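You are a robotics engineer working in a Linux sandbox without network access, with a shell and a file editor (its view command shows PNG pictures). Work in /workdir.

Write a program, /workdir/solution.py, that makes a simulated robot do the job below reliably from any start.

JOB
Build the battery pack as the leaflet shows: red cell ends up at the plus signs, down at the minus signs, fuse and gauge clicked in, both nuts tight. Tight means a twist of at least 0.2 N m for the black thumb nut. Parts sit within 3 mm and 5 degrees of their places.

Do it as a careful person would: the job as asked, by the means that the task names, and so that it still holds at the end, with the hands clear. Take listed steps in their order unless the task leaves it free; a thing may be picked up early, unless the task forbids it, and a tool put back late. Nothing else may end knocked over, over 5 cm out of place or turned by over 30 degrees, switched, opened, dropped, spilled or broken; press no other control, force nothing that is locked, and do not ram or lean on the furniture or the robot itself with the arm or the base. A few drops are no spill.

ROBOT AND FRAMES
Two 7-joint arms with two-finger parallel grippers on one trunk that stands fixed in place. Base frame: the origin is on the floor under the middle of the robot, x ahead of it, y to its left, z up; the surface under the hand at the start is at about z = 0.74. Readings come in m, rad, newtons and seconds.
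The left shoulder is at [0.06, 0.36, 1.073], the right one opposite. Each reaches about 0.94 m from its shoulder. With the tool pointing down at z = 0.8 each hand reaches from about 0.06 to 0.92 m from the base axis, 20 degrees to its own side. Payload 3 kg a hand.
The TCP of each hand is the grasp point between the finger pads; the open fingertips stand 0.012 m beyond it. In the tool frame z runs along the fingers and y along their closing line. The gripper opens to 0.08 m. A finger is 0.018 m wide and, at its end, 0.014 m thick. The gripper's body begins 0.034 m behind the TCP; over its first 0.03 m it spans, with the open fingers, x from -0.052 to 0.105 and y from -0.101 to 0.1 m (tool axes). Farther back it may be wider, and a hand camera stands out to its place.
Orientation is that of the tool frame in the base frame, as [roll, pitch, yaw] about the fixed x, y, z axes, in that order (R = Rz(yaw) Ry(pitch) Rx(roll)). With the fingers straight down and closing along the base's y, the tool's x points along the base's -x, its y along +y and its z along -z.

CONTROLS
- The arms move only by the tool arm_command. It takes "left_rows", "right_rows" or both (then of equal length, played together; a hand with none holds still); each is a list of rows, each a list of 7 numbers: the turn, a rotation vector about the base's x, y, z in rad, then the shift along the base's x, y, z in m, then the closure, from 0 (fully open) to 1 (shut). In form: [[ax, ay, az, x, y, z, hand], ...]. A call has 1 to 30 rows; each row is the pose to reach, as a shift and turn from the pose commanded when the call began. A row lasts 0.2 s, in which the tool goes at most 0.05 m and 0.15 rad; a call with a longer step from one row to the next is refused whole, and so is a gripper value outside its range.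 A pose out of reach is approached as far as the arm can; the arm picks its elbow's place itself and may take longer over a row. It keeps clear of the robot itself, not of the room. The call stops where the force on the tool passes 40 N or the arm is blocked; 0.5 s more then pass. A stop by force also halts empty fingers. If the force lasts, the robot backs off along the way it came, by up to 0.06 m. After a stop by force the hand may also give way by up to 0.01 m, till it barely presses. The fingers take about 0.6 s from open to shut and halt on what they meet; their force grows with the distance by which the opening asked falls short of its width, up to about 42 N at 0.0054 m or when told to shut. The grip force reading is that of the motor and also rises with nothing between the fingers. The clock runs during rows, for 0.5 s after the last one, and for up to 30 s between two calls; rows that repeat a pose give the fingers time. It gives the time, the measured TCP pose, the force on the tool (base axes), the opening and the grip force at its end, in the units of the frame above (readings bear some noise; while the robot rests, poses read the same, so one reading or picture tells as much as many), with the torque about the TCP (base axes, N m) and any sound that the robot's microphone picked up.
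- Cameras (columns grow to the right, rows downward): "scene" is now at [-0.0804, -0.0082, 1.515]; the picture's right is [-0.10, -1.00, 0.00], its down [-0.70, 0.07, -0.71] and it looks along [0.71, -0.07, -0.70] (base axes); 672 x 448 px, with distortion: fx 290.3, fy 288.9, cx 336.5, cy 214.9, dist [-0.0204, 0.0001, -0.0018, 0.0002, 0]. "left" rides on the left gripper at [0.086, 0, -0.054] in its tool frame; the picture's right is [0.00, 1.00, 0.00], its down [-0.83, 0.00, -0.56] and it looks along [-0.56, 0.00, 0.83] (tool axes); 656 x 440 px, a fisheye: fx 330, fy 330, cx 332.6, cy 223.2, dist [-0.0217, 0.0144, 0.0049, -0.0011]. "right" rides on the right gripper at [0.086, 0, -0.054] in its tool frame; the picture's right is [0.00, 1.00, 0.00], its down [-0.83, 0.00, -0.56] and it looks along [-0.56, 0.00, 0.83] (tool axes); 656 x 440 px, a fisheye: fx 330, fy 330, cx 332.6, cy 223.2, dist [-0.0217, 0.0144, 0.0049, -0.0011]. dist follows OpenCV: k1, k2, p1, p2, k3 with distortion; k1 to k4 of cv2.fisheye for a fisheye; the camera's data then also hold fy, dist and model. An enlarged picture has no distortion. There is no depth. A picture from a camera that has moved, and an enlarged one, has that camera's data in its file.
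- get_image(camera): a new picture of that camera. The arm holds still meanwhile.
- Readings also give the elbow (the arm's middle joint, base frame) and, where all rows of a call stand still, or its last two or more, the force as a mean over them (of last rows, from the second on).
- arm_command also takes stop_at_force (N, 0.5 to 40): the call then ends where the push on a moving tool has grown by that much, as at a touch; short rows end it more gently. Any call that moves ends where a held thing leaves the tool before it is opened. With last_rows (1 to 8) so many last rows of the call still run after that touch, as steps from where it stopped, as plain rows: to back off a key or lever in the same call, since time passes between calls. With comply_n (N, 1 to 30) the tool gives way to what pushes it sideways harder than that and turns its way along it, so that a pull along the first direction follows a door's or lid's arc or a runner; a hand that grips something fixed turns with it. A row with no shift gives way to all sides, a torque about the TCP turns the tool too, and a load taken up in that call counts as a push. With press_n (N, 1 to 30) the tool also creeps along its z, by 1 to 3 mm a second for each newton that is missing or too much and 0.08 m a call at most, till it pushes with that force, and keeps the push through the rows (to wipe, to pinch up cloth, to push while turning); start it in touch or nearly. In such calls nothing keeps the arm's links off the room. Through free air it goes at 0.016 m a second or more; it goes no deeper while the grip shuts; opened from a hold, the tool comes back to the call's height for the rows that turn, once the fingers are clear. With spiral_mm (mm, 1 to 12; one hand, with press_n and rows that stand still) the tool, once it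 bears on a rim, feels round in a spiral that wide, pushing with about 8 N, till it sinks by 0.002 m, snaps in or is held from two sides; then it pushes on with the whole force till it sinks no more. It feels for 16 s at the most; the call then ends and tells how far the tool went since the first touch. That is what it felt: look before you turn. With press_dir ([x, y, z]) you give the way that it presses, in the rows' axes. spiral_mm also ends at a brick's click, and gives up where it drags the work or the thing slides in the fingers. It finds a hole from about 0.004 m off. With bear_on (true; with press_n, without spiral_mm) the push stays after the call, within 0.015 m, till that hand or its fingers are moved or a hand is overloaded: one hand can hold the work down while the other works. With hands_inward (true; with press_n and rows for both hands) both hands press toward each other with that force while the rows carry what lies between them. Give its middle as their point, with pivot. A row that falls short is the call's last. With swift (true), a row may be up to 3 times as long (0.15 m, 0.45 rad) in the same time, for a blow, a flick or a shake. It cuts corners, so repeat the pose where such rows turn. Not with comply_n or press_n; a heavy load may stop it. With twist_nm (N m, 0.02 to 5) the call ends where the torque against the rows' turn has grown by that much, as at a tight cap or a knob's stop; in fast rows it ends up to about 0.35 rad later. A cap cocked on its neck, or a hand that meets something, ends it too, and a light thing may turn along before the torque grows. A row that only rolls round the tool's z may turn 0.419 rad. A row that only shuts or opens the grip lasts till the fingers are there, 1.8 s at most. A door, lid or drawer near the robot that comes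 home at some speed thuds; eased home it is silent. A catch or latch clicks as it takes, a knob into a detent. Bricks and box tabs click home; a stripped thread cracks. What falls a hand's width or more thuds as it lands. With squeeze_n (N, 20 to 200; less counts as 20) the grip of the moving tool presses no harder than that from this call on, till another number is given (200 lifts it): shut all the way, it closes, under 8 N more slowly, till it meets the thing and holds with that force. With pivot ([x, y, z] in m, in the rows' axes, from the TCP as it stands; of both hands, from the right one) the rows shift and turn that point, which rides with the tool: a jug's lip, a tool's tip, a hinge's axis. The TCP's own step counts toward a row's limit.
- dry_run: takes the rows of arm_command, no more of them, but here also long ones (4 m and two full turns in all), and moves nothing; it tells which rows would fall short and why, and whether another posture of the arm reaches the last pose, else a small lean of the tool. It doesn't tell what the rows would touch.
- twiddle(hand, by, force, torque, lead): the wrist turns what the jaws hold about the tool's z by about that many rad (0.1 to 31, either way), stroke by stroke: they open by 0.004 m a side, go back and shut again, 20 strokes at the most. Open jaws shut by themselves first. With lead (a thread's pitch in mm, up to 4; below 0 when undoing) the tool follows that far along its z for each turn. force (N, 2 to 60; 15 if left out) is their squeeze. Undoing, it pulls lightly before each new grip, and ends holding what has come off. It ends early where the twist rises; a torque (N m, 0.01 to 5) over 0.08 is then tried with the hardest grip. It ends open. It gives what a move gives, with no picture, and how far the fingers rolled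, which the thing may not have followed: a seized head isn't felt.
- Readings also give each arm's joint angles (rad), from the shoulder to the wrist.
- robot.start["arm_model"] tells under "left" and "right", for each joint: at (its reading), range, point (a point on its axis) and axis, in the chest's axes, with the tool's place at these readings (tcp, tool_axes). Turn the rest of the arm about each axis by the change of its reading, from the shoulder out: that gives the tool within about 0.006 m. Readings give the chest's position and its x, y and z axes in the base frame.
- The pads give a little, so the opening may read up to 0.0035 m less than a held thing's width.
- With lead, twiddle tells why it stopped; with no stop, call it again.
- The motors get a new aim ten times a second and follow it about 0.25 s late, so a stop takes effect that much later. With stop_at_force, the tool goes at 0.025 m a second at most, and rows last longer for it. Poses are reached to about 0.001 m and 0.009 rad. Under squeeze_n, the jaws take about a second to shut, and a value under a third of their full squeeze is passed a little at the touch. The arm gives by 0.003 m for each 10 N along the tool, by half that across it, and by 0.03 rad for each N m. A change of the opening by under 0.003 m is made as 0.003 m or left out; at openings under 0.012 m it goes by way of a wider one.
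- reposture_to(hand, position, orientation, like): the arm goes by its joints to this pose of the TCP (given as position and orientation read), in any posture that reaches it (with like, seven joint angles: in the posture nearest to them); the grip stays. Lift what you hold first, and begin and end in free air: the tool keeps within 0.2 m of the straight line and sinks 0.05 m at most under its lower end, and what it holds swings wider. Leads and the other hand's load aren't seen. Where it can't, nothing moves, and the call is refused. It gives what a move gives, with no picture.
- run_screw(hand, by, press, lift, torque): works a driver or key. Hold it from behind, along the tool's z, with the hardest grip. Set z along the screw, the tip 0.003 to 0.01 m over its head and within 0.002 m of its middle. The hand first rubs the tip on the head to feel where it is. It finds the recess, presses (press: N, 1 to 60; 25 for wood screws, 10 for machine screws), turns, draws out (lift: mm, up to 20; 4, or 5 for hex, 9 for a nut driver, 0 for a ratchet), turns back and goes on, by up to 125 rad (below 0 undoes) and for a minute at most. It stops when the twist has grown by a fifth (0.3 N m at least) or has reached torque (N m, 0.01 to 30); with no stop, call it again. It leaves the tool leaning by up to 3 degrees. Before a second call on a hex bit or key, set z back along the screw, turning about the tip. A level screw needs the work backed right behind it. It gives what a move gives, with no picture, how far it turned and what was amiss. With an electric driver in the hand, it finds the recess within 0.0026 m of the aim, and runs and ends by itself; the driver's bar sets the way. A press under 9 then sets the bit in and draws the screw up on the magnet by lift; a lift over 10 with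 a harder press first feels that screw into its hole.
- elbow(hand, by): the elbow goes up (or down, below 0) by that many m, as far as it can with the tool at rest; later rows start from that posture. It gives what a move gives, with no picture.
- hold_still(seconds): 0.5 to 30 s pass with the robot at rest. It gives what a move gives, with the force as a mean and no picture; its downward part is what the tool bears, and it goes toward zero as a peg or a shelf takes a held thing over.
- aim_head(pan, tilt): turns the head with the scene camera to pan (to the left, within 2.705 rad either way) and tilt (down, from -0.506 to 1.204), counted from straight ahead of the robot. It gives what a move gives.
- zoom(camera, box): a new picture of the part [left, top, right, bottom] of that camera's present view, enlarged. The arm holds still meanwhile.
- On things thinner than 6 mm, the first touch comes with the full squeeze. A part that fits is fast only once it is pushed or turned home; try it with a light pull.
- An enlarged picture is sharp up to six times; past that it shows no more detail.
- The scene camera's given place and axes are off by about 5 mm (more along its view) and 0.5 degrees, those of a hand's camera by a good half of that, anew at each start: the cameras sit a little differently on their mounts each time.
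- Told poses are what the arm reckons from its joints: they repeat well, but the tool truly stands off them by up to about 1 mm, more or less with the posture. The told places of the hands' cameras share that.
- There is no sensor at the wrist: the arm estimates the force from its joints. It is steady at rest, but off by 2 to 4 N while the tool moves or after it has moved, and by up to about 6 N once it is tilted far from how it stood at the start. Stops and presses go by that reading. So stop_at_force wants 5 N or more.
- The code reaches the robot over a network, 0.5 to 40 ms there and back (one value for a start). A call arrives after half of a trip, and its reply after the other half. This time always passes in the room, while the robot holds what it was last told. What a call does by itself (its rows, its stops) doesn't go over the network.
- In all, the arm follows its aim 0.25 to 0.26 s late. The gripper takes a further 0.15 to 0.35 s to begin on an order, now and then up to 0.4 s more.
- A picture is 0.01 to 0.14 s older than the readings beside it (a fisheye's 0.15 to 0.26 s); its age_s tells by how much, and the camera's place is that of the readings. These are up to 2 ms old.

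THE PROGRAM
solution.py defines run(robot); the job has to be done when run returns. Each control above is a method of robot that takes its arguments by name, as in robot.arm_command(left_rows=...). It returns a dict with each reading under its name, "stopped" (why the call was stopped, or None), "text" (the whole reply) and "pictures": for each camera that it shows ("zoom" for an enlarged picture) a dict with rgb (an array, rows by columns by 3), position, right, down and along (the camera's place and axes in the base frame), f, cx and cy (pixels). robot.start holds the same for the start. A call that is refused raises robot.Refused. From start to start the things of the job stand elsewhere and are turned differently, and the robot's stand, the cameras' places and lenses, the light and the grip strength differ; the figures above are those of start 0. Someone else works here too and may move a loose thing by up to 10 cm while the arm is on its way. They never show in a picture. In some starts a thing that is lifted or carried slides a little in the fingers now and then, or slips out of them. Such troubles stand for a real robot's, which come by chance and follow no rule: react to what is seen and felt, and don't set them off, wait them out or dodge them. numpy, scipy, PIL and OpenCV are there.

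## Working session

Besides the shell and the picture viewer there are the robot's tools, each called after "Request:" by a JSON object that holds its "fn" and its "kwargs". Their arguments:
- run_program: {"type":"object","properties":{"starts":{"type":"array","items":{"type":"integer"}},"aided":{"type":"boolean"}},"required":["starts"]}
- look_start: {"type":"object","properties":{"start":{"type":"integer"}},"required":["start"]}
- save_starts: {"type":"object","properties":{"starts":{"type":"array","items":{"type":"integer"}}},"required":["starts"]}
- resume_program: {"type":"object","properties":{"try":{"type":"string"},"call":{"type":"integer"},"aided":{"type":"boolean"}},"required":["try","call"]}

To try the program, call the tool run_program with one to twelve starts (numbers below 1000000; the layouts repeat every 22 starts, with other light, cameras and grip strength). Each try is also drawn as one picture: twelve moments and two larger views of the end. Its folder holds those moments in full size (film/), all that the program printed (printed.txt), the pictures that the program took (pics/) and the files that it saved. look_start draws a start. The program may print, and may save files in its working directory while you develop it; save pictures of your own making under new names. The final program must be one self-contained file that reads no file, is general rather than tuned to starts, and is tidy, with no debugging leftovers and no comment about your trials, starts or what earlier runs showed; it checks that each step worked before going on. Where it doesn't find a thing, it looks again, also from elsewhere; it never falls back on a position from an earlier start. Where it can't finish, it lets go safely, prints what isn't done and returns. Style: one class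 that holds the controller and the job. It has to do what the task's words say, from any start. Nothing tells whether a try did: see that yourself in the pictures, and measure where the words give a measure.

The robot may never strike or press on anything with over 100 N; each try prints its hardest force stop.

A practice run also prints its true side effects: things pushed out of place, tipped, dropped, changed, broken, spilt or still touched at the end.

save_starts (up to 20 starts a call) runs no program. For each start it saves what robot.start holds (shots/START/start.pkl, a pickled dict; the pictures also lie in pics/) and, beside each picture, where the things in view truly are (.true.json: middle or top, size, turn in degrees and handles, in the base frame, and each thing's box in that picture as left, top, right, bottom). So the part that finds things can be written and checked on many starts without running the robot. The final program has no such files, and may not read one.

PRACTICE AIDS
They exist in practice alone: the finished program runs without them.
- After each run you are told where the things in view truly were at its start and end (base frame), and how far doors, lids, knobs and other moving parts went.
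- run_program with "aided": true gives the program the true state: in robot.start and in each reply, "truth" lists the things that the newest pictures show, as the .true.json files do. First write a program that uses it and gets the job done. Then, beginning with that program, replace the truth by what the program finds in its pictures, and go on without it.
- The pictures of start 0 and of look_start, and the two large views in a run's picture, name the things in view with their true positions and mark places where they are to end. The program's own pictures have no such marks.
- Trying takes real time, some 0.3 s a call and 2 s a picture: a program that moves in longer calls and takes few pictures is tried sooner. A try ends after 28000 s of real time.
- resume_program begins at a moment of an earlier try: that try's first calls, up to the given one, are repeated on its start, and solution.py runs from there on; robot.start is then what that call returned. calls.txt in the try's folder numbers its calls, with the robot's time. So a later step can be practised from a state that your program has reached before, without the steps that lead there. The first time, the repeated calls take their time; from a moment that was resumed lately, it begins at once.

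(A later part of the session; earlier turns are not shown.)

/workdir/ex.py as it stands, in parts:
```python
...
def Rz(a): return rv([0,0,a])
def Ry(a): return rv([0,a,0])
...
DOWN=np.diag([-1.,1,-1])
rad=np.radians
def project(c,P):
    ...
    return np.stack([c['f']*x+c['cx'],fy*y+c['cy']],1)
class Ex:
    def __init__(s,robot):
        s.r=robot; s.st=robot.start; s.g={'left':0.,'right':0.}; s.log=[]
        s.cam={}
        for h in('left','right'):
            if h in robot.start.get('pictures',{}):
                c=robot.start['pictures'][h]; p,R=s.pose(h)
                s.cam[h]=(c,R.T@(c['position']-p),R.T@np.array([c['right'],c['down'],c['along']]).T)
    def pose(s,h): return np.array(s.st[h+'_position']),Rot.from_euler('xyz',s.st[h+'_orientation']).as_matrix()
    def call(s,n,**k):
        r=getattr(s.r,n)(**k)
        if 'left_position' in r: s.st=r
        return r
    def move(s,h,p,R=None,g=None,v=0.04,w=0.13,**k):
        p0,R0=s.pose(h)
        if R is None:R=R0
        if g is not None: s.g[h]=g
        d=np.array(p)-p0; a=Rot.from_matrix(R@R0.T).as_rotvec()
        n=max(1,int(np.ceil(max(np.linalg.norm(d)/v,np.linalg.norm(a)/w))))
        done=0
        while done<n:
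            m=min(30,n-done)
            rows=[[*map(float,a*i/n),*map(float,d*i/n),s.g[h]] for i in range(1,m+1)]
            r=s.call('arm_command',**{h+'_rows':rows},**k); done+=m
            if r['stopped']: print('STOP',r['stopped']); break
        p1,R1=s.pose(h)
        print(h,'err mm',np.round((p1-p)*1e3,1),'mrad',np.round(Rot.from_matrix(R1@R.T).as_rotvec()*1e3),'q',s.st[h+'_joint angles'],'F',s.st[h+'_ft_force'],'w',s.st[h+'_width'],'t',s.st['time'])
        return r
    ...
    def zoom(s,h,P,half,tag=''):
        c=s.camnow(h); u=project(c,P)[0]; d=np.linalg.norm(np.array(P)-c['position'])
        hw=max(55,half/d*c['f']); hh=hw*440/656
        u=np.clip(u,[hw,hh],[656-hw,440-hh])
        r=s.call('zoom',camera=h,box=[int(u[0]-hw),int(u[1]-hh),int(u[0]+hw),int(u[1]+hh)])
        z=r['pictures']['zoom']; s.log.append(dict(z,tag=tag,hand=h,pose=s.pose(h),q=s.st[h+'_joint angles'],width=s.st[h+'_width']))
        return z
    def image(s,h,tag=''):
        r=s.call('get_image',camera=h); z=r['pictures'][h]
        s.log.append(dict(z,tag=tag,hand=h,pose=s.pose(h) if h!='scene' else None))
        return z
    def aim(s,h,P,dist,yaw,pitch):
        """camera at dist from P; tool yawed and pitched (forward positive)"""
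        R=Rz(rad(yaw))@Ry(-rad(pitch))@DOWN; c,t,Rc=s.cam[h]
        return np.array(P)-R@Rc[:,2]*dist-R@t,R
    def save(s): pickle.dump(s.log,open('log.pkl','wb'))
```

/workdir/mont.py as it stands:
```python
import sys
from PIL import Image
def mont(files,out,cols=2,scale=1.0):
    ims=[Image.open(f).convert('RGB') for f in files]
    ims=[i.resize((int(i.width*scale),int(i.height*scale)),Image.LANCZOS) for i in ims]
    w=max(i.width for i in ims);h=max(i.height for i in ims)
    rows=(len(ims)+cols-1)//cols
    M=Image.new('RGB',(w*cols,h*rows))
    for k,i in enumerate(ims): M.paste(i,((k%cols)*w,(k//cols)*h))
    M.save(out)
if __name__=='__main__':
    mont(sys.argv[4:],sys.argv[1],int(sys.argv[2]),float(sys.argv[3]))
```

View /workdir/v/a.png

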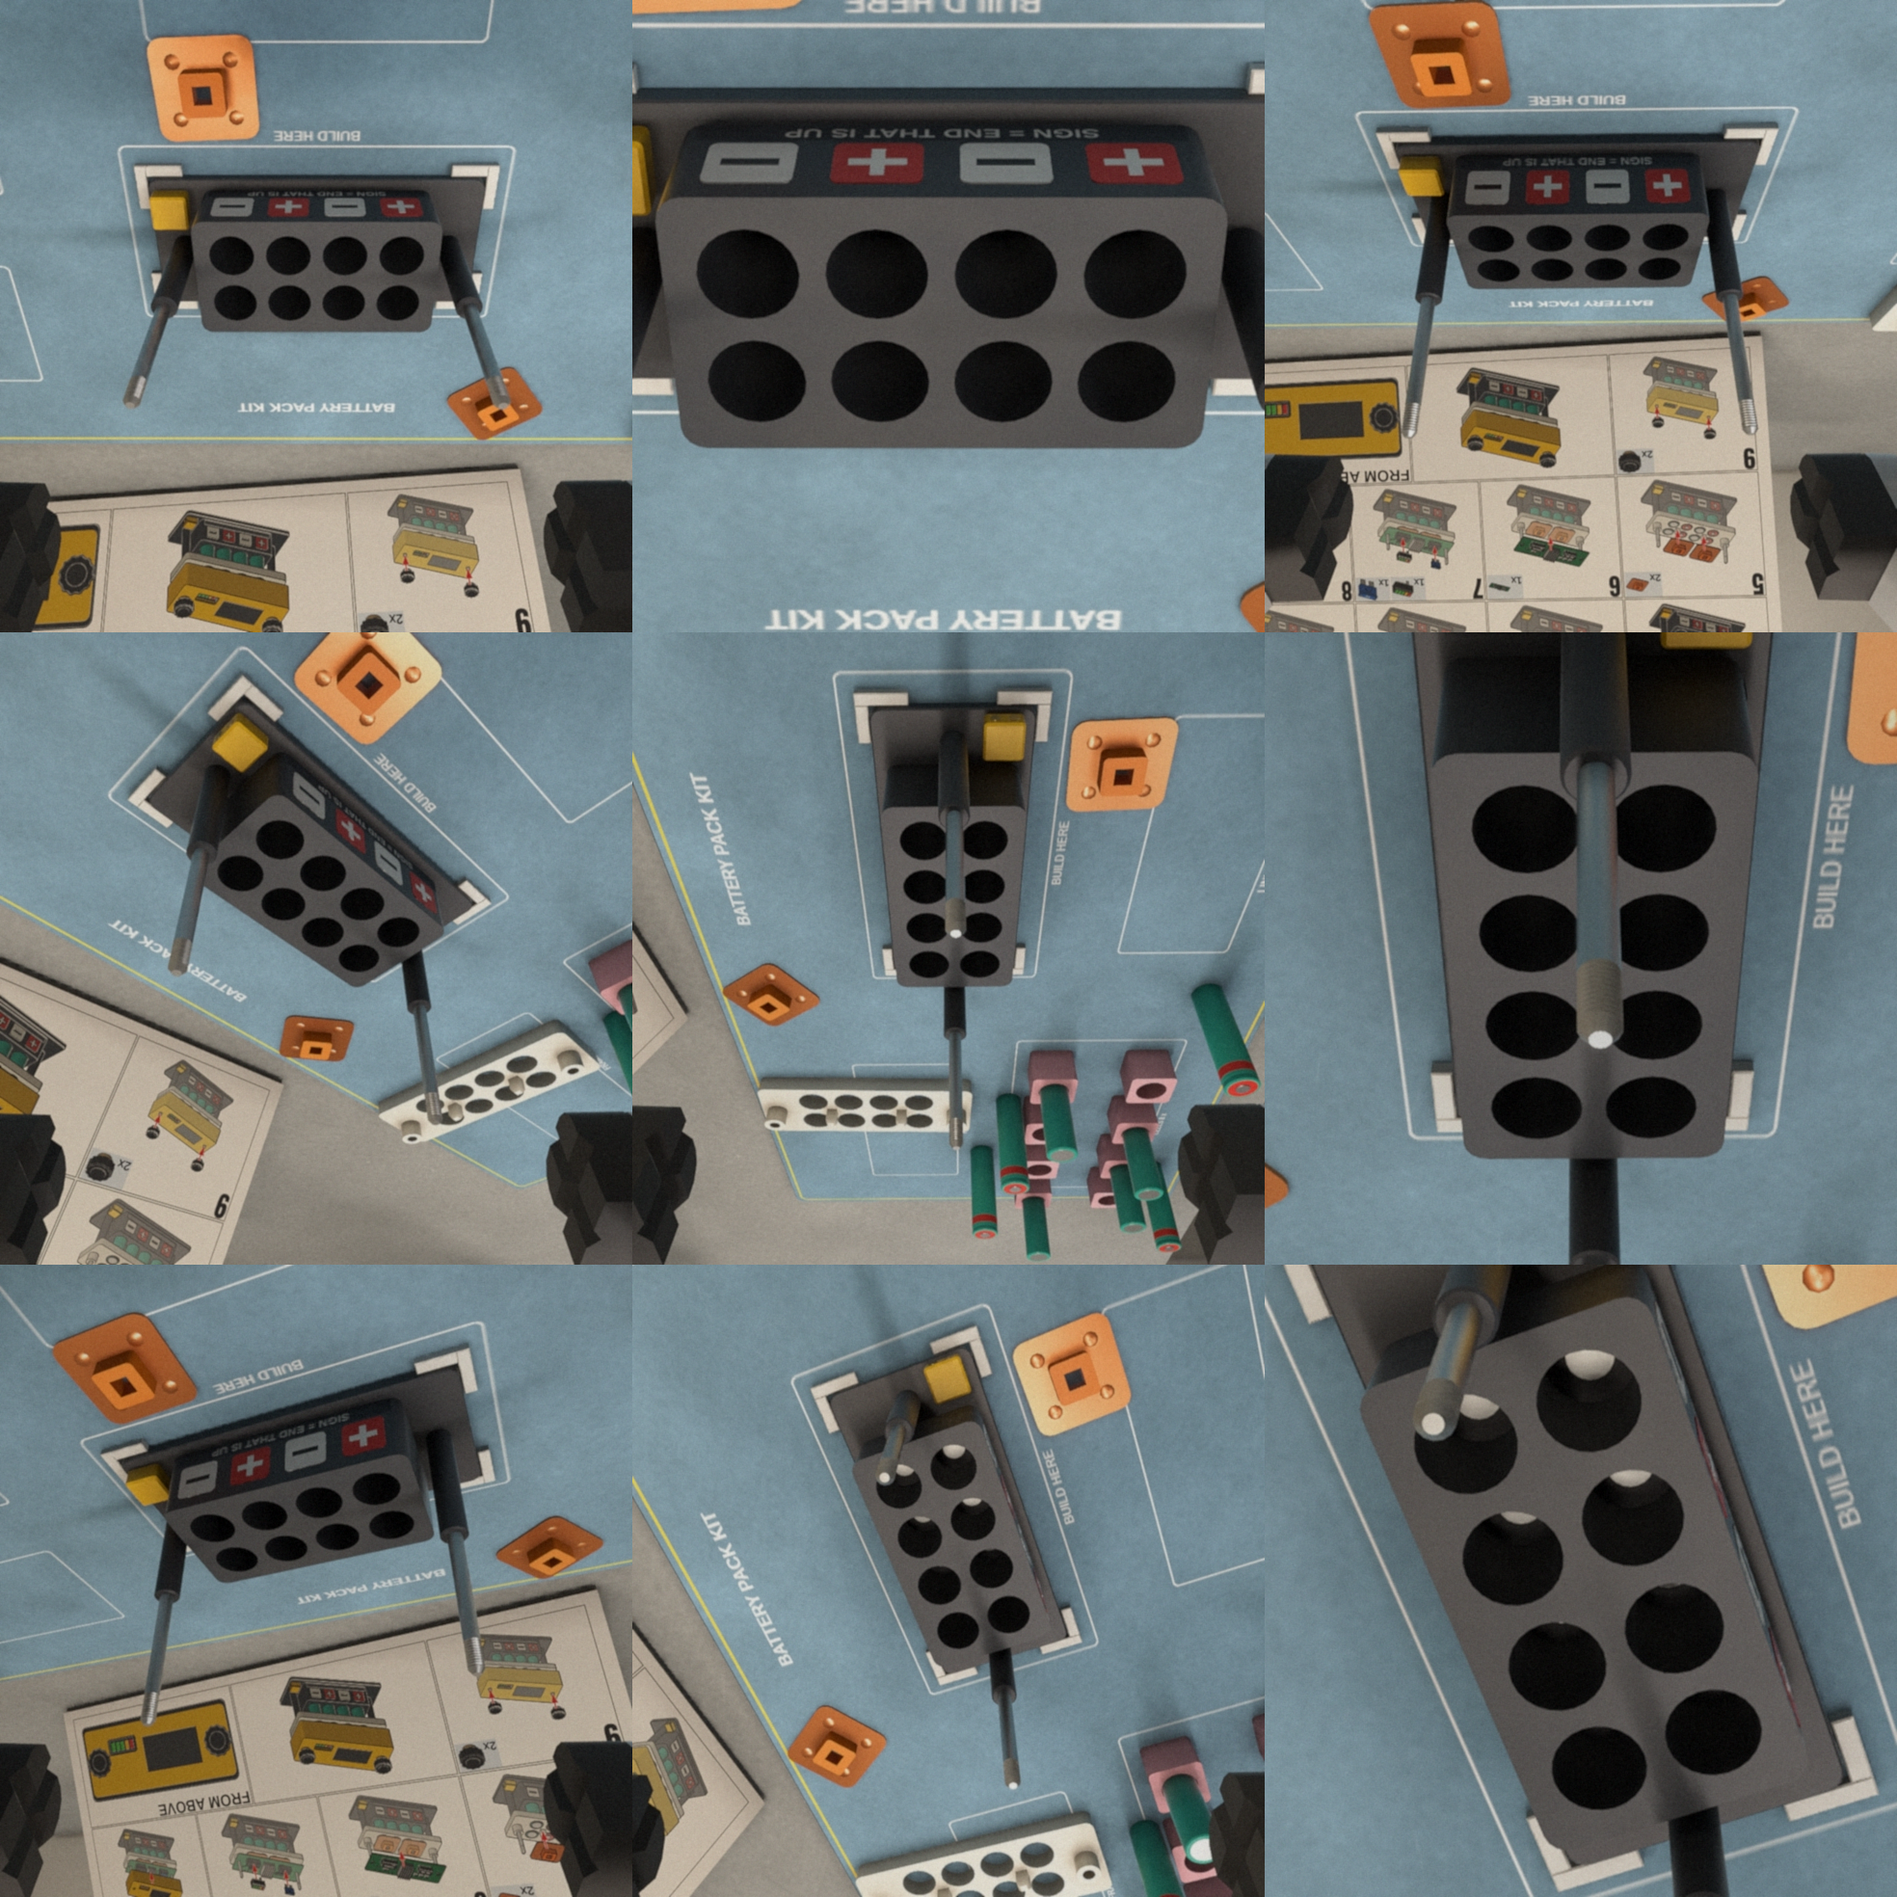

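```bash
cd /workdir; P=runs/003_start0/pics; F=($(ls $P/*_zoom.png)); python3 mont.py v/a.png 3 0.9 $(for i in 12 13 14 15 16 17 18 19 20; do echo ${F[$i]}; done);  python3 mont.py v/b.png 4 0.7 $(for i in 21 22 24 25 27 28 30 31 32 33 34 35; do echo ${F[$i]}; done)
```

```text
(no output)
```

View /workdir/v/a.png

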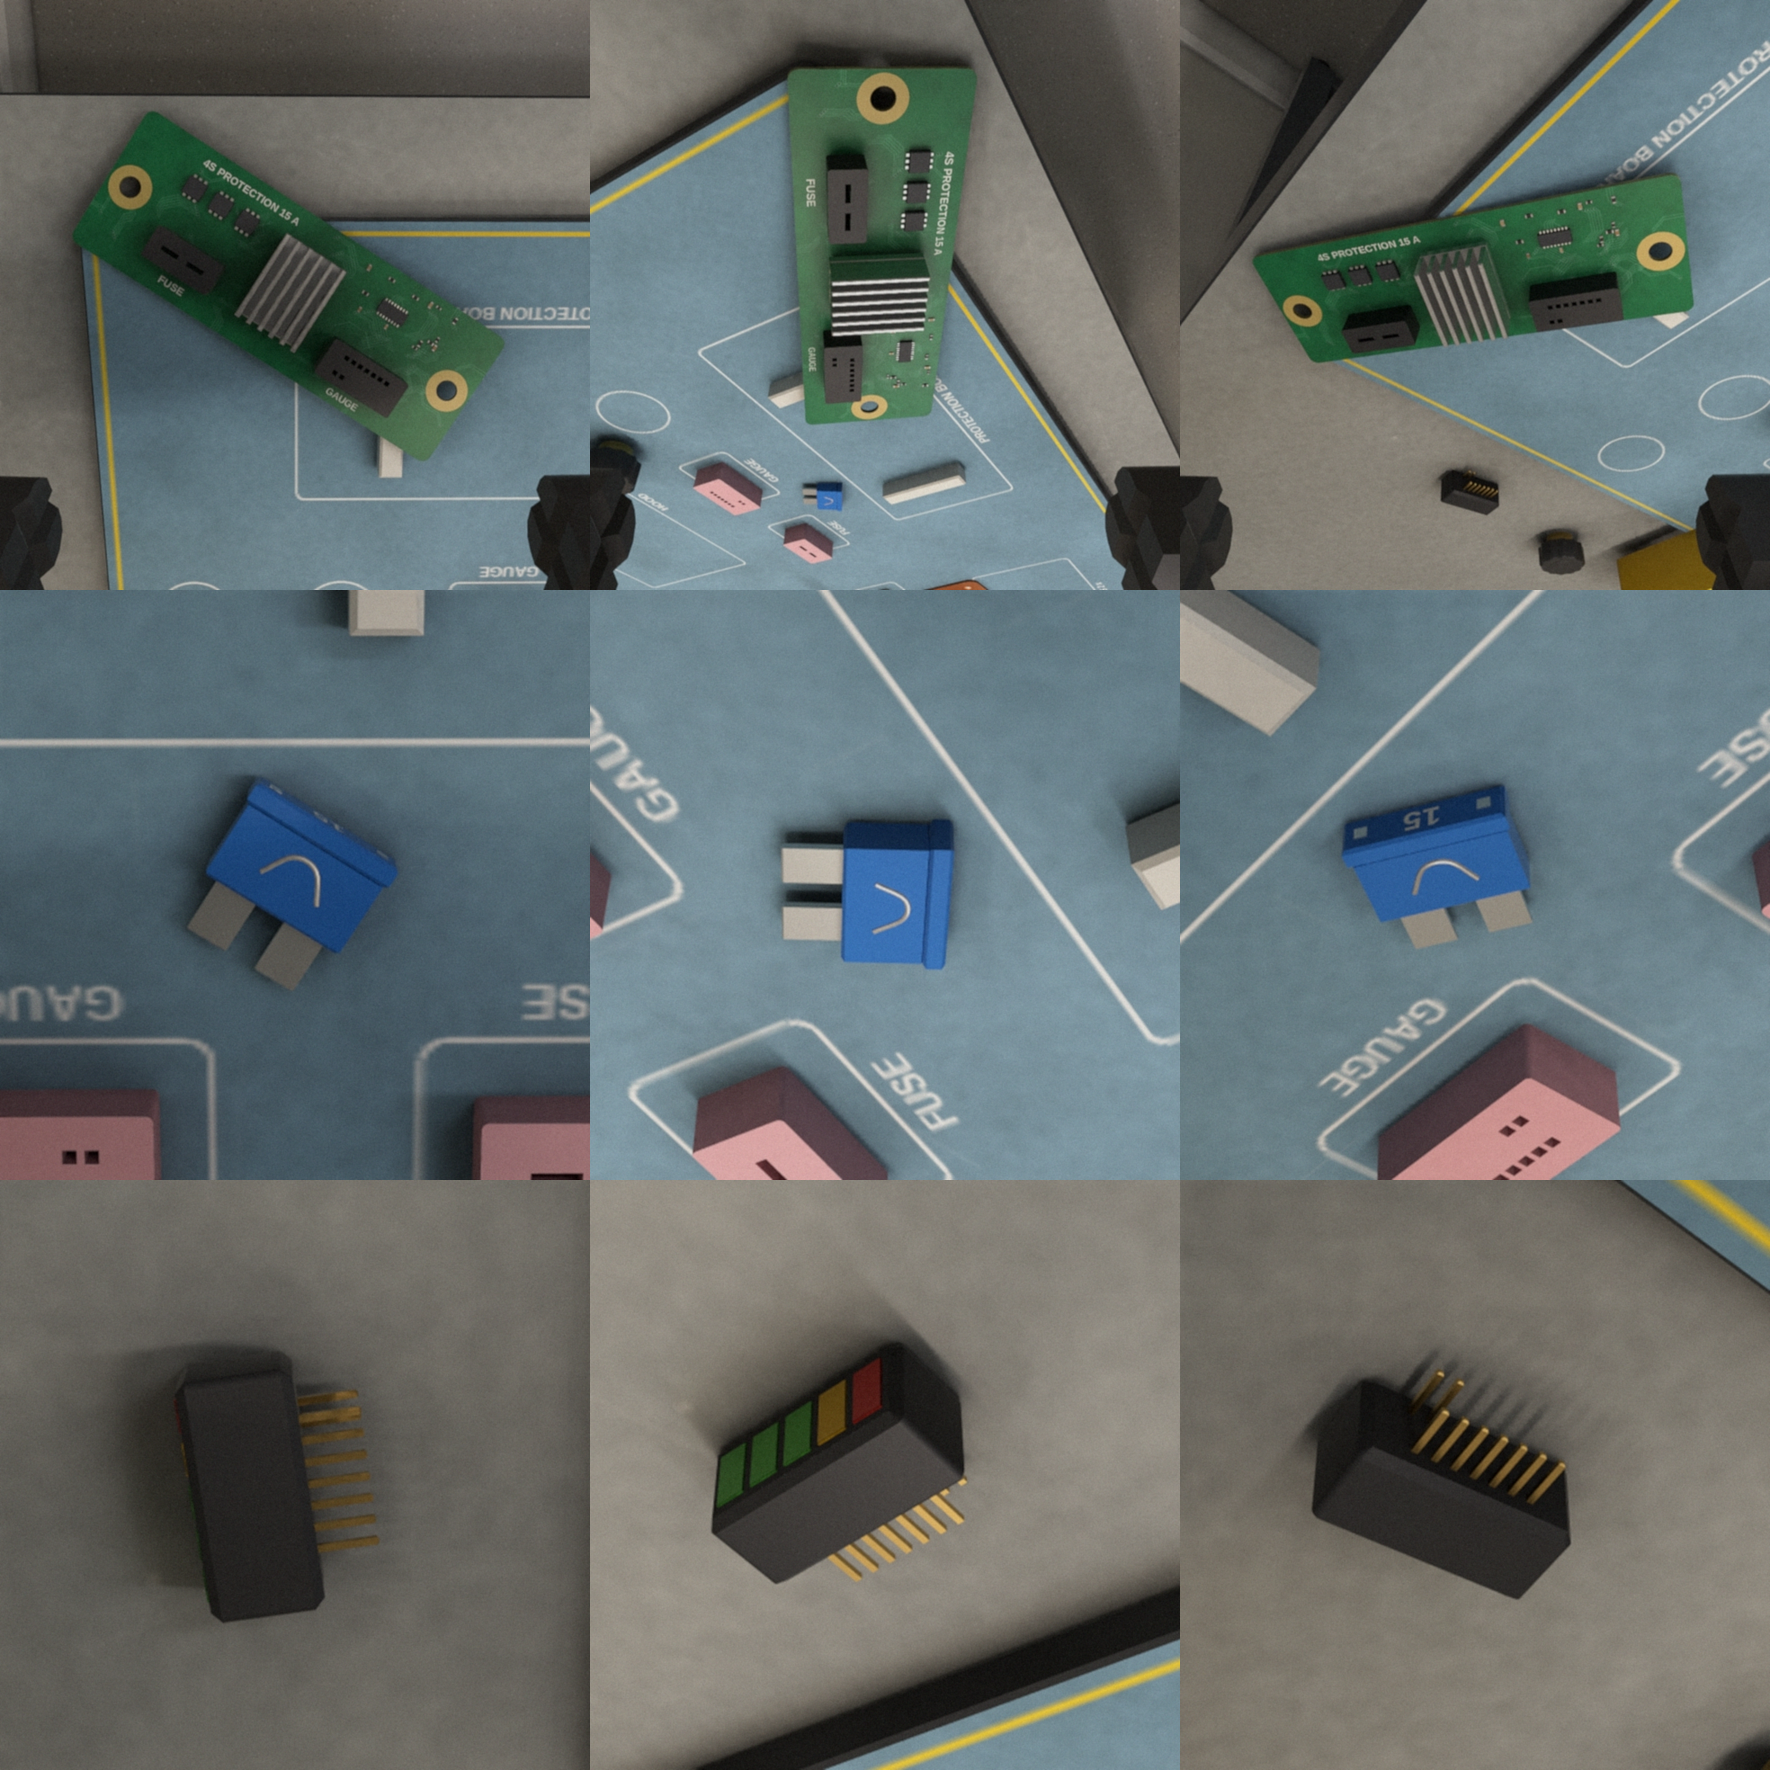

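View /workdir/v/b.png

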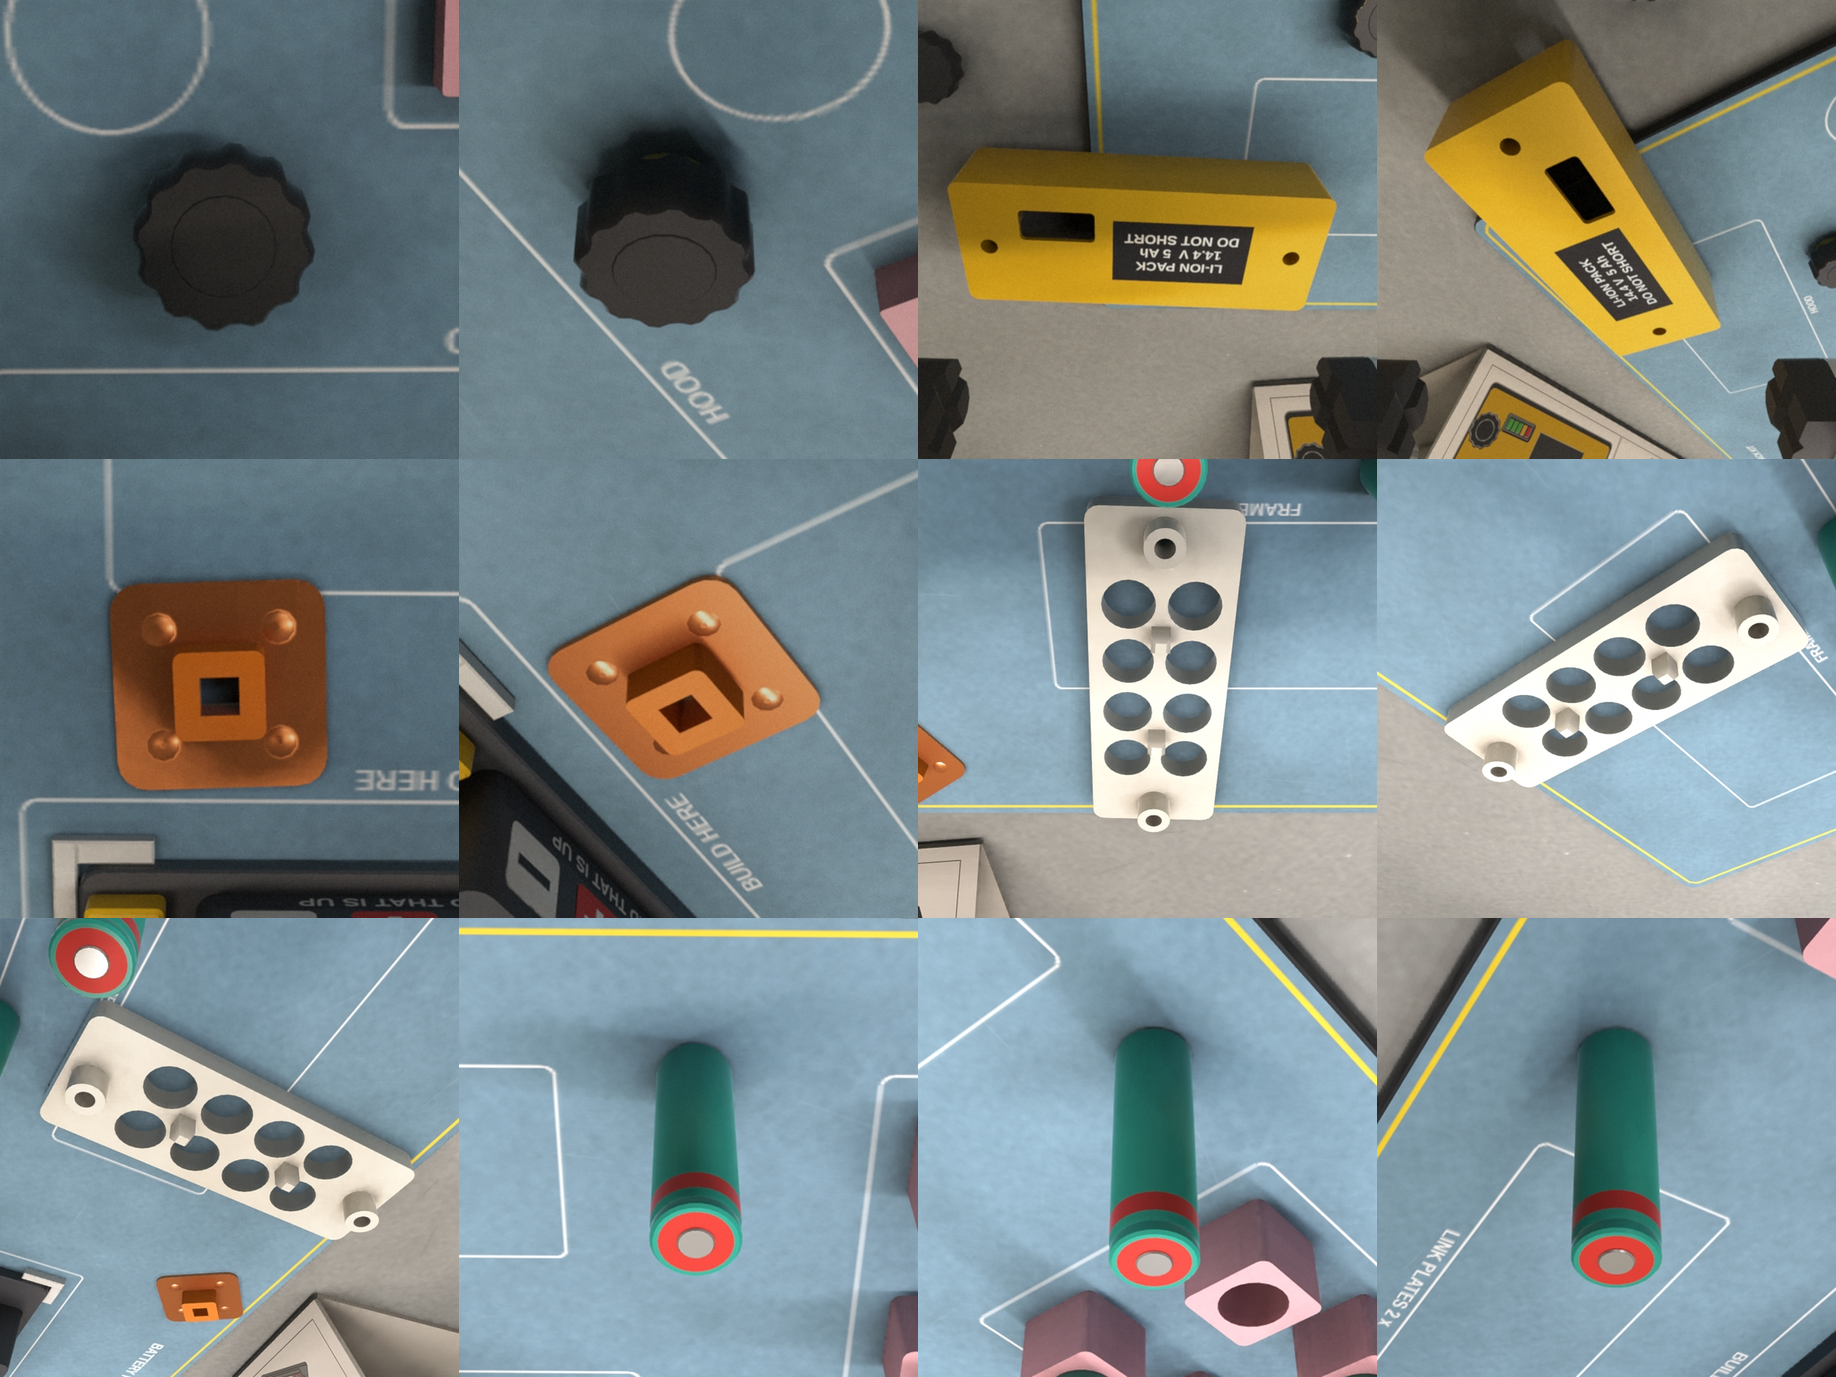

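```bash
cd /workdir; cat > e2.py <<'EOF'
def run(robot):
    e=Ex(robot); t0=time.time()
    T={t['name']:t for t in robot.start['truth']}
    e.move('left',[0.33,0.50,1.05],DOWN)
    e.move('right',[0.33,-0.50,1.05],DOWN)
    e.call('aim_head',pan=-0.1,tilt=0.72)
    c=e.image('scene','wide')
    for x in (0.60,0.85):
        for y in (0.3,-0.0,-0.3,-0.55):
            u=project(c,[x,y,0.75])[0]; hw=64; hh=hw*448/672
            r=e.call('zoom',camera='scene',box=[int(u[0]-hw),int(u[1]-hh),int(u[0]+hw),int(u[1]+hh)])
            e.log.append(dict(r['pictures']['zoom'],tag='tile',hand='scene'))
            for t in r.get('truth',[]): T[t['name']]=t
    for name,half in [('gauge module',0.025),('pack fuse',0.025)]:
        P=np.array(T[name]['centre'])
        for yaw,pitch,dist in [(-40,5,.25),(50,5,.25)]:
            p,R=e.aim('right',P,dist,yaw,pitch); p[2]=max(p[2],0.91); e.move('right',p,R)
            e.zoom('right',P,half,name)
    print(time.time()-t0)
    e.save()
EOF
cat ex.py e2.py > solution.py
```

```text
(no output)
```

Request:
{"fn": "run_program", "kwargs": {"starts": [1,2,3,4], "aided": true}}

```text
start 1: the program ran to its end; ended at 20 s after 20 calls; force stops 0; side effects: none; picture: runs/004_start1/film.png
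truly, at the start (base frame, m): pack cell middle [0.603, 0.34, 0.78], turned 26.0 degrees; pack cell middle [0.65, 0.281, 0.78], turned -90.0 degrees; pack cell middle [0.65, 0.227, 0.78], turned -90.0 degrees; pack cell middle [0.61, 0.146, 0.78], turned -67.0 degrees; pack cell middle [0.712, 0.335, 0.78], turned -90.0 degrees; pack cell middle [0.739, 0.291, 0.78], turned 30.0 degrees; pack cell middle [0.712, 0.227, 0.78], turned -90.0 degrees; pack cell middle [0.712, 0.173, 0.78], turned -90.0 degrees; cell frame middle [0.837, 0.181, 0.758], turned 164.0 degrees; link plate middle [0.858, -0.021, 0.753], turned 37.0 degrees; link plate middle [0.683, -0.104, 0.753], turned 75.0 degrees; protection board middle [0.624, -0.332, 0.755], turned 21.0 degrees; pack hood middle [0.828, -0.235, 0.764], turned -90.0 degrees; pack fuse middle [0.854, -0.125, 0.751], turned -153.0 degrees; gauge module middle [0.891, -0.267, 0.754], turned 102.0 degrees; black thumb nut middle [0.738, -0.296, 0.756], turned -90.0 degrees
truly, at the end (base frame, m): pack cell middle [0.603, 0.34, 0.78], turned 26.0 degrees; pack cell middle [0.65, 0.281, 0.78], turned -90.0 degrees; pack cell middle [0.65, 0.227, 0.78], turned -90.0 degrees; pack cell middle [0.61, 0.146, 0.78], turned -67.0 degrees; pack cell middle [0.712, 0.335, 0.78], turned -90.0 degrees; pack cell middle [0.739, 0.291, 0.78], turned 30.0 degrees; pack cell middle [0.712, 0.227, 0.78], turned -90.0 degrees; pack cell middle [0.712, 0.173, 0.78], turned -90.0 degrees; cell frame middle [0.837, 0.181, 0.758], turned 164.0 degrees; link plate middle [0.858, -0.021, 0.753], turned 37.0 degrees; link plate middle [0.683, -0.104, 0.753], turned 75.0 degrees; protection board middle [0.624, -0.332, 0.755], turned 21.0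 degrees; pack hood middle [0.828, -0.235, 0.764], turned -90.0 degrees; pack fuse middle [0.854, -0.125, 0.751], turned -153.0 degrees; gauge module middle [0.891, -0.267, 0.754], turned 102.0 degrees; black thumb nut middle [0.738, -0.296, 0.756], turned -90.0 degrees
left err mm [-0.3 -1.1 -0.5] mrad [-4. -3.  1.] q [-0.197, -0.813, -0.271, 2.817, -0.211, 1.126, -0.295] F [1.4, -0.5, 0.0] w 0.0799 t 2.8
right err mm [-1.1 -0.2  0.1] mrad [ 2. -2.  3.] q [-0.201, -0.81, -0.271, 2.813, -0.213, 1.129, -0.297] F [1.0, -1.7, -0.2] w 0.0799 t 5.1
right err mm [ 0.1 -0.1  0.2] mrad [ 1.  4. -2.] q [0.195, 0.967, -0.012, 1.0, -0.063, 1.122, 0.913] F [-0.9, -1.4, 0.4] w 0.0799 t 10.3
right err mm [ 0.2 -0.5 -0.2] mrad [ 2. -3.  1.] q [-0.131, 0.958, 0.286, 1.052, -0.187, 1.094, -0.763] F [0.5, -1.0, 1.5] w 0.0799 t 13.6
right err mm [ 0.2 -1.  -0.1] mrad [ 2. -0. -3.] q [0.386, 0.988, -0.021, 0.963, -0.065, 1.15, 1.101] F [-0.4, -2.2, 0.9] w 0.0799 t 16.8
right err mm [-0.3  1.3 -0.2] mrad [ 1. -1.  2.] q [0.042, 0.874, 0.286, 1.208, -0.194, 1.016, -0.559] F [0.0, -1.3, 1.3] w 0.0799 t 20.1
22.768532514572144

start 2: the program ran to its end; ended at 21 s after 20 calls; force stops 0; side effects: none; picture: runs/004_start2/film.png
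truly, at the start (base frame, m): pack cell middle [0.566, 0.337, 0.78], turned -169.0 degrees; pack cell middle [0.6, 0.281, 0.78], turned -90.0 degrees; pack cell middle [0.6, 0.227, 0.78], turned -90.0 degrees; pack cell middle [0.546, 0.16, 0.78], turned 123.0 degrees; pack cell middle [0.662, 0.335, 0.78], turned -90.0 degrees; pack cell middle [0.692, 0.266, 0.78], turned -157.0 degrees; pack cell middle [0.662, 0.227, 0.78], turned -90.0 degrees; pack cell middle [0.662, 0.173, 0.78], turned -90.0 degrees; cell frame middle [0.777, 0.221, 0.758], turned -76.0 degrees; link plate middle [0.612, 0.086, 0.753], turned 83.0 degrees; link plate middle [0.549, -0.088, 0.753], turned -93.0 degrees; protection board middle [0.567, -0.337, 0.755], turned -56.0 degrees; pack hood middle [0.82, -0.349, 0.764], turned 136.0 degrees; pack fuse middle [0.711, -0.201, 0.751], turned 52.0 degrees; gauge module middle [0.699, -0.398, 0.75], turned -127.0 degrees; black thumb nut middle [0.688, -0.296, 0.756], turned -90.0 degrees
truly, at the end (base frame, m): pack cell middle [0.566, 0.337, 0.78], turned -169.0 degrees; pack cell middle [0.6, 0.281, 0.78], turned -90.0 degrees; pack cell middle [0.6, 0.227, 0.78], turned -90.0 degrees; pack cell middle [0.546, 0.16, 0.78], turned 123.0 degrees; pack cell middle [0.662, 0.335, 0.78], turned -90.0 degrees; pack cell middle [0.692, 0.266, 0.78], turned -157.0 degrees; pack cell middle [0.662, 0.227, 0.78], turned -90.0 degrees; pack cell middle [0.662, 0.173, 0.78], turned -90.0 degrees; cell frame middle [0.777, 0.221, 0.758], turned -76.0 degrees; link plate middle [0.612, 0.086, 0.753], turned 83.0 degrees; link plate middle [0.549, -0.088, 0.753], turned -93.0 degrees; protection board middle [0.567, -0.337, 0.755], turned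 -56.0 degrees; pack hood middle [0.82, -0.349, 0.764], turned 136.0 degrees; pack fuse middle [0.711, -0.201, 0.751], turned 52.0 degrees; gauge module middle [0.699, -0.398, 0.75], turned -127.0 degrees; black thumb nut middle [0.688, -0.296, 0.756], turned -90.0 degrees
left err mm [-0.7 -1.1 -0.4] mrad [-4. -3.  1.] q [-0.218, -0.81, -0.251, 2.819, -0.195, 1.124, -0.309] F [0.0, -0.8, -0.4] w 0.0799 t 2.8
right err mm [ 0.5 -0.3  0. ] mrad [-1.  0. -1.] q [-0.197, -0.805, -0.271, 2.81, -0.215, 1.126, -0.293] F [-3.5, 1.5, -2.2] w 0.0799 t 5.8
right err mm [-1.  -0.6  1.3] mrad [ 2.  1. -1.] q [0.017, 0.304, -0.002, 2.129, -0.093, 0.648, 0.787] F [-2.8, 0.8, -4.3] w 0.0799 t 10.5
right err mm [-0.  -0.4 -0.7] mrad [2. 0. 0.] q [-0.405, 0.361, 0.25, 2.054, -0.016, 0.693, -1.033] F [-0.9, 0.4, -2.4] w 0.0799 t 13.8
right err mm [0.2 0.5 0.1] mrad [-0.  2.  4.] q [0.307, 0.431, 0.035, 1.925, -0.131, 0.749, 1.124] F [-2.6, 0.0, -2.8] w 0.0799 t 17.8
right err mm [-0.2 -0.7 -0.2] mrad [ 1. -5.  2.] q [-0.147, 0.398, 0.323, 2.018, -0.106, 0.677, -0.646] F [-2.8, 0.5, -4.2] w 0.0799 t 21.0
22.937379837036133

start 3: the program ran to its end; ended at 18 s after 20 calls; force stops 0; side effects: none; picture: runs/004_start3/film.png
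truly, at the start (base frame, m): pack cell middle [0.522, 0.277, 0.78], turned -146.0 degrees; pack cell middle [0.55, 0.181, 0.78], turned -90.0 degrees; pack cell middle [0.55, 0.127, 0.78], turned -90.0 degrees; pack cell middle [0.516, 0.003, 0.78], turned 99.0 degrees; pack cell middle [0.612, 0.235, 0.78], turned -90.0 degrees; pack cell middle [0.612, 0.181, 0.78], turned -90.0 degrees; pack cell middle [0.647, 0.151, 0.78], turned -114.0 degrees; pack cell middle [0.612, 0.073, 0.78], turned -90.0 degrees; cell frame middle [0.786, 0.169, 0.758], turned -175.0 degrees; link plate middle [0.685, 0.064, 0.753], turned 125.0 degrees; link plate middle [0.541, -0.22, 0.753], turned 106.0 degrees; protection board middle [0.544, -0.401, 0.762], turned 81.0 degrees; pack hood middle [0.728, -0.335, 0.764], turned -90.0 degrees; pack fuse middle [0.6, -0.287, 0.751], turned -169.0 degrees; gauge module middle [0.603, -0.48, 0.754], turned -76.0 degrees; black thumb nut middle [0.72, -0.441, 0.756], turned -146.0 degrees
truly, at the end (base frame, m): pack cell middle [0.522, 0.277, 0.78], turned -146.0 degrees; pack cell middle [0.55, 0.181, 0.78], turned -90.0 degrees; pack cell middle [0.55, 0.127, 0.78], turned -90.0 degrees; pack cell middle [0.516, 0.003, 0.78], turned 99.0 degrees; pack cell middle [0.612, 0.235, 0.78], turned -90.0 degrees; pack cell middle [0.612, 0.181, 0.78], turned -90.0 degrees; pack cell middle [0.647, 0.151, 0.78], turned -114.0 degrees; pack cell middle [0.612, 0.073, 0.78], turned -90.0 degrees; cell frame middle [0.786, 0.169, 0.758], turned -175.0 degrees; link plate middle [0.685, 0.064, 0.753], turned 125.0 degrees; link plate middle [0.541, -0.22, 0.753], turned 106.0 degrees; protection board middle [0.544, -0.401, 0.762],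 turned 81.0 degrees; pack hood middle [0.728, -0.335, 0.764], turned -90.0 degrees; pack fuse middle [0.6, -0.287, 0.751], turned -169.0 degrees; gauge module middle [0.603, -0.48, 0.754], turned -76.0 degrees; black thumb nut middle [0.72, -0.441, 0.756], turned -146.0 degrees
left err mm [ 1.1 -0.7 -0.1] mrad [1. 0. 2.] q [-0.22, -0.799, -0.246, 2.812, -0.195, 1.122, -0.305] F [1.6, -0.7, 1.1] w 0.08 t 3.5
right err mm [-0.1  0.2  0.3] mrad [ 6. -4. -0.] q [-0.211, -0.808, -0.26, 2.813, -0.201, 1.126, -0.305] F [-1.2, 0.5, -2.0] w 0.08 t 5.4
right err mm [ 0.1 -0.4 -0.6] mrad [-4.  1. -2.] q [-0.12, 0.089, -0.028, 2.456, -0.094, 0.524, 0.632] F [-3.8, 0.7, -0.3] w 0.08 t 8.8
right err mm [-0.7  0.6  0.6] mrad [4. 5. 6.] q [-0.391, 0.173, 0.045, 2.316, 0.129, 0.635, -1.326] F [-1.4, 0.8, -1.0] w 0.08 t 11.9
right err mm [ 0.5 -0.6  0. ] mrad [-6.  3. -6.] q [0.098, 0.11, 0.145, 2.414, -0.168, 0.578, 1.084] F [-0.3, -0.4, 0.0] w 0.08 t 15.1
right err mm [-0.3  0.3 -0.3] mrad [-2.  6.  4.] q [-0.152, 0.093, 0.183, 2.443, 0.089, 0.557, -0.92] F [-0.2, 0.6, -0.7] w 0.08 t 18.3
21.58475112915039

start 4: the program ran to its end; ended at 19 s after 20 calls; force stops 0; side effects: none; picture: runs/004_start4/film.png
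truly, at the start (base frame, m): pack cell middle [0.663, 0.242, 0.78], turned -137.0 degrees; pack cell middle [0.7, 0.181, 0.78], turned -90.0 degrees; pack cell middle [0.7, 0.127, 0.78], turned -90.0 degrees; pack cell middle [0.655, 0.046, 0.78], turned -78.0 degrees; pack cell middle [0.762, 0.235, 0.78], turned -90.0 degrees; pack cell middle [0.789, 0.185, 0.78], turned -86.0 degrees; pack cell middle [0.796, 0.148, 0.78], turned 97.0 degrees; pack cell middle [0.762, 0.073, 0.78], turned -90.0 degrees; cell frame middle [0.884, 0.157, 0.758], turned -120.0 degrees; link plate middle [0.73, 0.003, 0.753], turned -139.0 degrees; link plate middle [0.908, -0.114, 0.753], turned -23.0 degrees; protection board middle [0.68, -0.326, 0.763], turned -61.0 degrees; pack hood middle [0.922, -0.368, 0.764], turned -6.0 degrees; pack fuse middle [0.822, -0.313, 0.751], turned 72.0 degrees; gauge module middle [0.746, -0.485, 0.754], turned 158.0 degrees; black thumb nut middle [0.843, -0.442, 0.756], turned 25.0 degrees
truly, at the end (base frame, m): pack cell middle [0.663, 0.242, 0.78], turned -137.0 degrees; pack cell middle [0.7, 0.181, 0.78], turned -90.0 degrees; pack cell middle [0.7, 0.127, 0.78], turned -90.0 degrees; pack cell middle [0.655, 0.046, 0.78], turned -78.0 degrees; pack cell middle [0.762, 0.235, 0.78], turned -90.0 degrees; pack cell middle [0.789, 0.185, 0.78], turned -86.0 degrees; pack cell middle [0.796, 0.148, 0.78], turned 97.0 degrees; pack cell middle [0.762, 0.073, 0.78], turned -90.0 degrees; cell frame middle [0.884, 0.157, 0.758], turned -120.0 degrees; link plate middle [0.73, 0.003, 0.753], turned -139.0 degrees; link plate middle [0.908, -0.114, 0.753], turned -23.0 degrees; protection board middle [0.68, -0.326, 0.763], turned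 -61.0 degrees; pack hood middle [0.922, -0.368, 0.764], turned -6.0 degrees; pack fuse middle [0.822, -0.313, 0.751], turned 72.0 degrees; gauge module middle [0.746, -0.485, 0.754], turned 158.0 degrees; black thumb nut middle [0.843, -0.442, 0.756], turned 25.0 degrees
left err mm [ 0.  -0.4  0.1] mrad [-2. -2.  0.] q [-0.197, -0.808, -0.269, 2.813, -0.213, 1.126, -0.293] F [-1.2, -0.2, 0.0] w 0.08 t 3.1
right err mm [-0.5  0.4 -0.5] mrad [ 4. -3. -1.] q [-0.208, -0.81, -0.265, 2.817, -0.206, 1.124, -0.302] F [0.8, 2.6, 2.3] w 0.08 t 5.4
right err mm [ 0.  -0.6 -0.1] mrad [-1.  5.  3.] q [-0.021, 0.442, -0.105, 1.918, -0.005, 0.716, 0.585] F [-1.1, 0.9, 1.0] w 0.08 t 9.1
right err mm [ 0.6  0.6 -0.1] mrad [ 5.  3. -3.] q [-0.463, 0.534, 0.202, 1.768, -0.026, 0.819, -1.141] F [1.9, 1.2, 0.7] w 0.08 t 12.3
right err mm [-0.2 -0.2  0.6] mrad [-4.  4. -9.] q [0.216, 0.661, -0.096, 1.543, -0.014, 0.885, 0.859] F [0.0, 2.1, 2.0] w 0.08 t 15.4
right err mm [-0.  -0.2 -0.7] mrad [3. 4. 4.] q [-0.213, 0.684, 0.241, 1.527, -0.101, 0.897, -0.845] F [-0.7, 2.3, 1.7] w 0.08 t 18.7
20.938307762145996
```

```bash
cd /workdir; ls runs
```

```text
002_start0
003_start0
004_start1
004_start2
004_start3
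004_start4
```

```bash
cd /workdir; sed -i "s/        print(h,'err mm'/        if s.verbose: print(h,'err mm'/; s/^class Ex:/class Ex:\n    verbose=False/" ex.py; cat >> e2.py <<'EOF'
    if abs(robot.start['left_position'][0]-0.5742)<1e-3:
        e.move('right',[0.55,-0.15,1.0],DOWN)
        e.move('left',[0.5,0.3,1.05],DOWN)
        e.move('left',[0.55,0.12,0.95],Rz(rad(-90))@Ry(-rad(56))@DOWN)
        P=np.array([0.53,-0.15,1.04])
        e.zoom('left',P,0.13,'grip'); e.zoom('left',[0.55,-0.15,1.01],0.04,'grip')
        e.move('right',[0.55,-0.15,1.0],Rz(rad(90))@DOWN)
        e.zoom('left',[0.55,-0.15,1.04],0.13,'grip'); e.zoom('left',[0.55,-0.15,1.01],0.07,'grip')
        e.move('right',[0.55,-0.15,1.0],None,g=0.75); e.move('right',[0.55,-0.15,1.0],None)
        e.zoom('left',[0.55,-0.15,1.01],0.04,'grip'); e.zoom('right',[0.55,-0.15,1.0],0.03,'grip')
        e.save()
EOF
cat ex.py e2.py > solution.py
```

```text
(no output)
```

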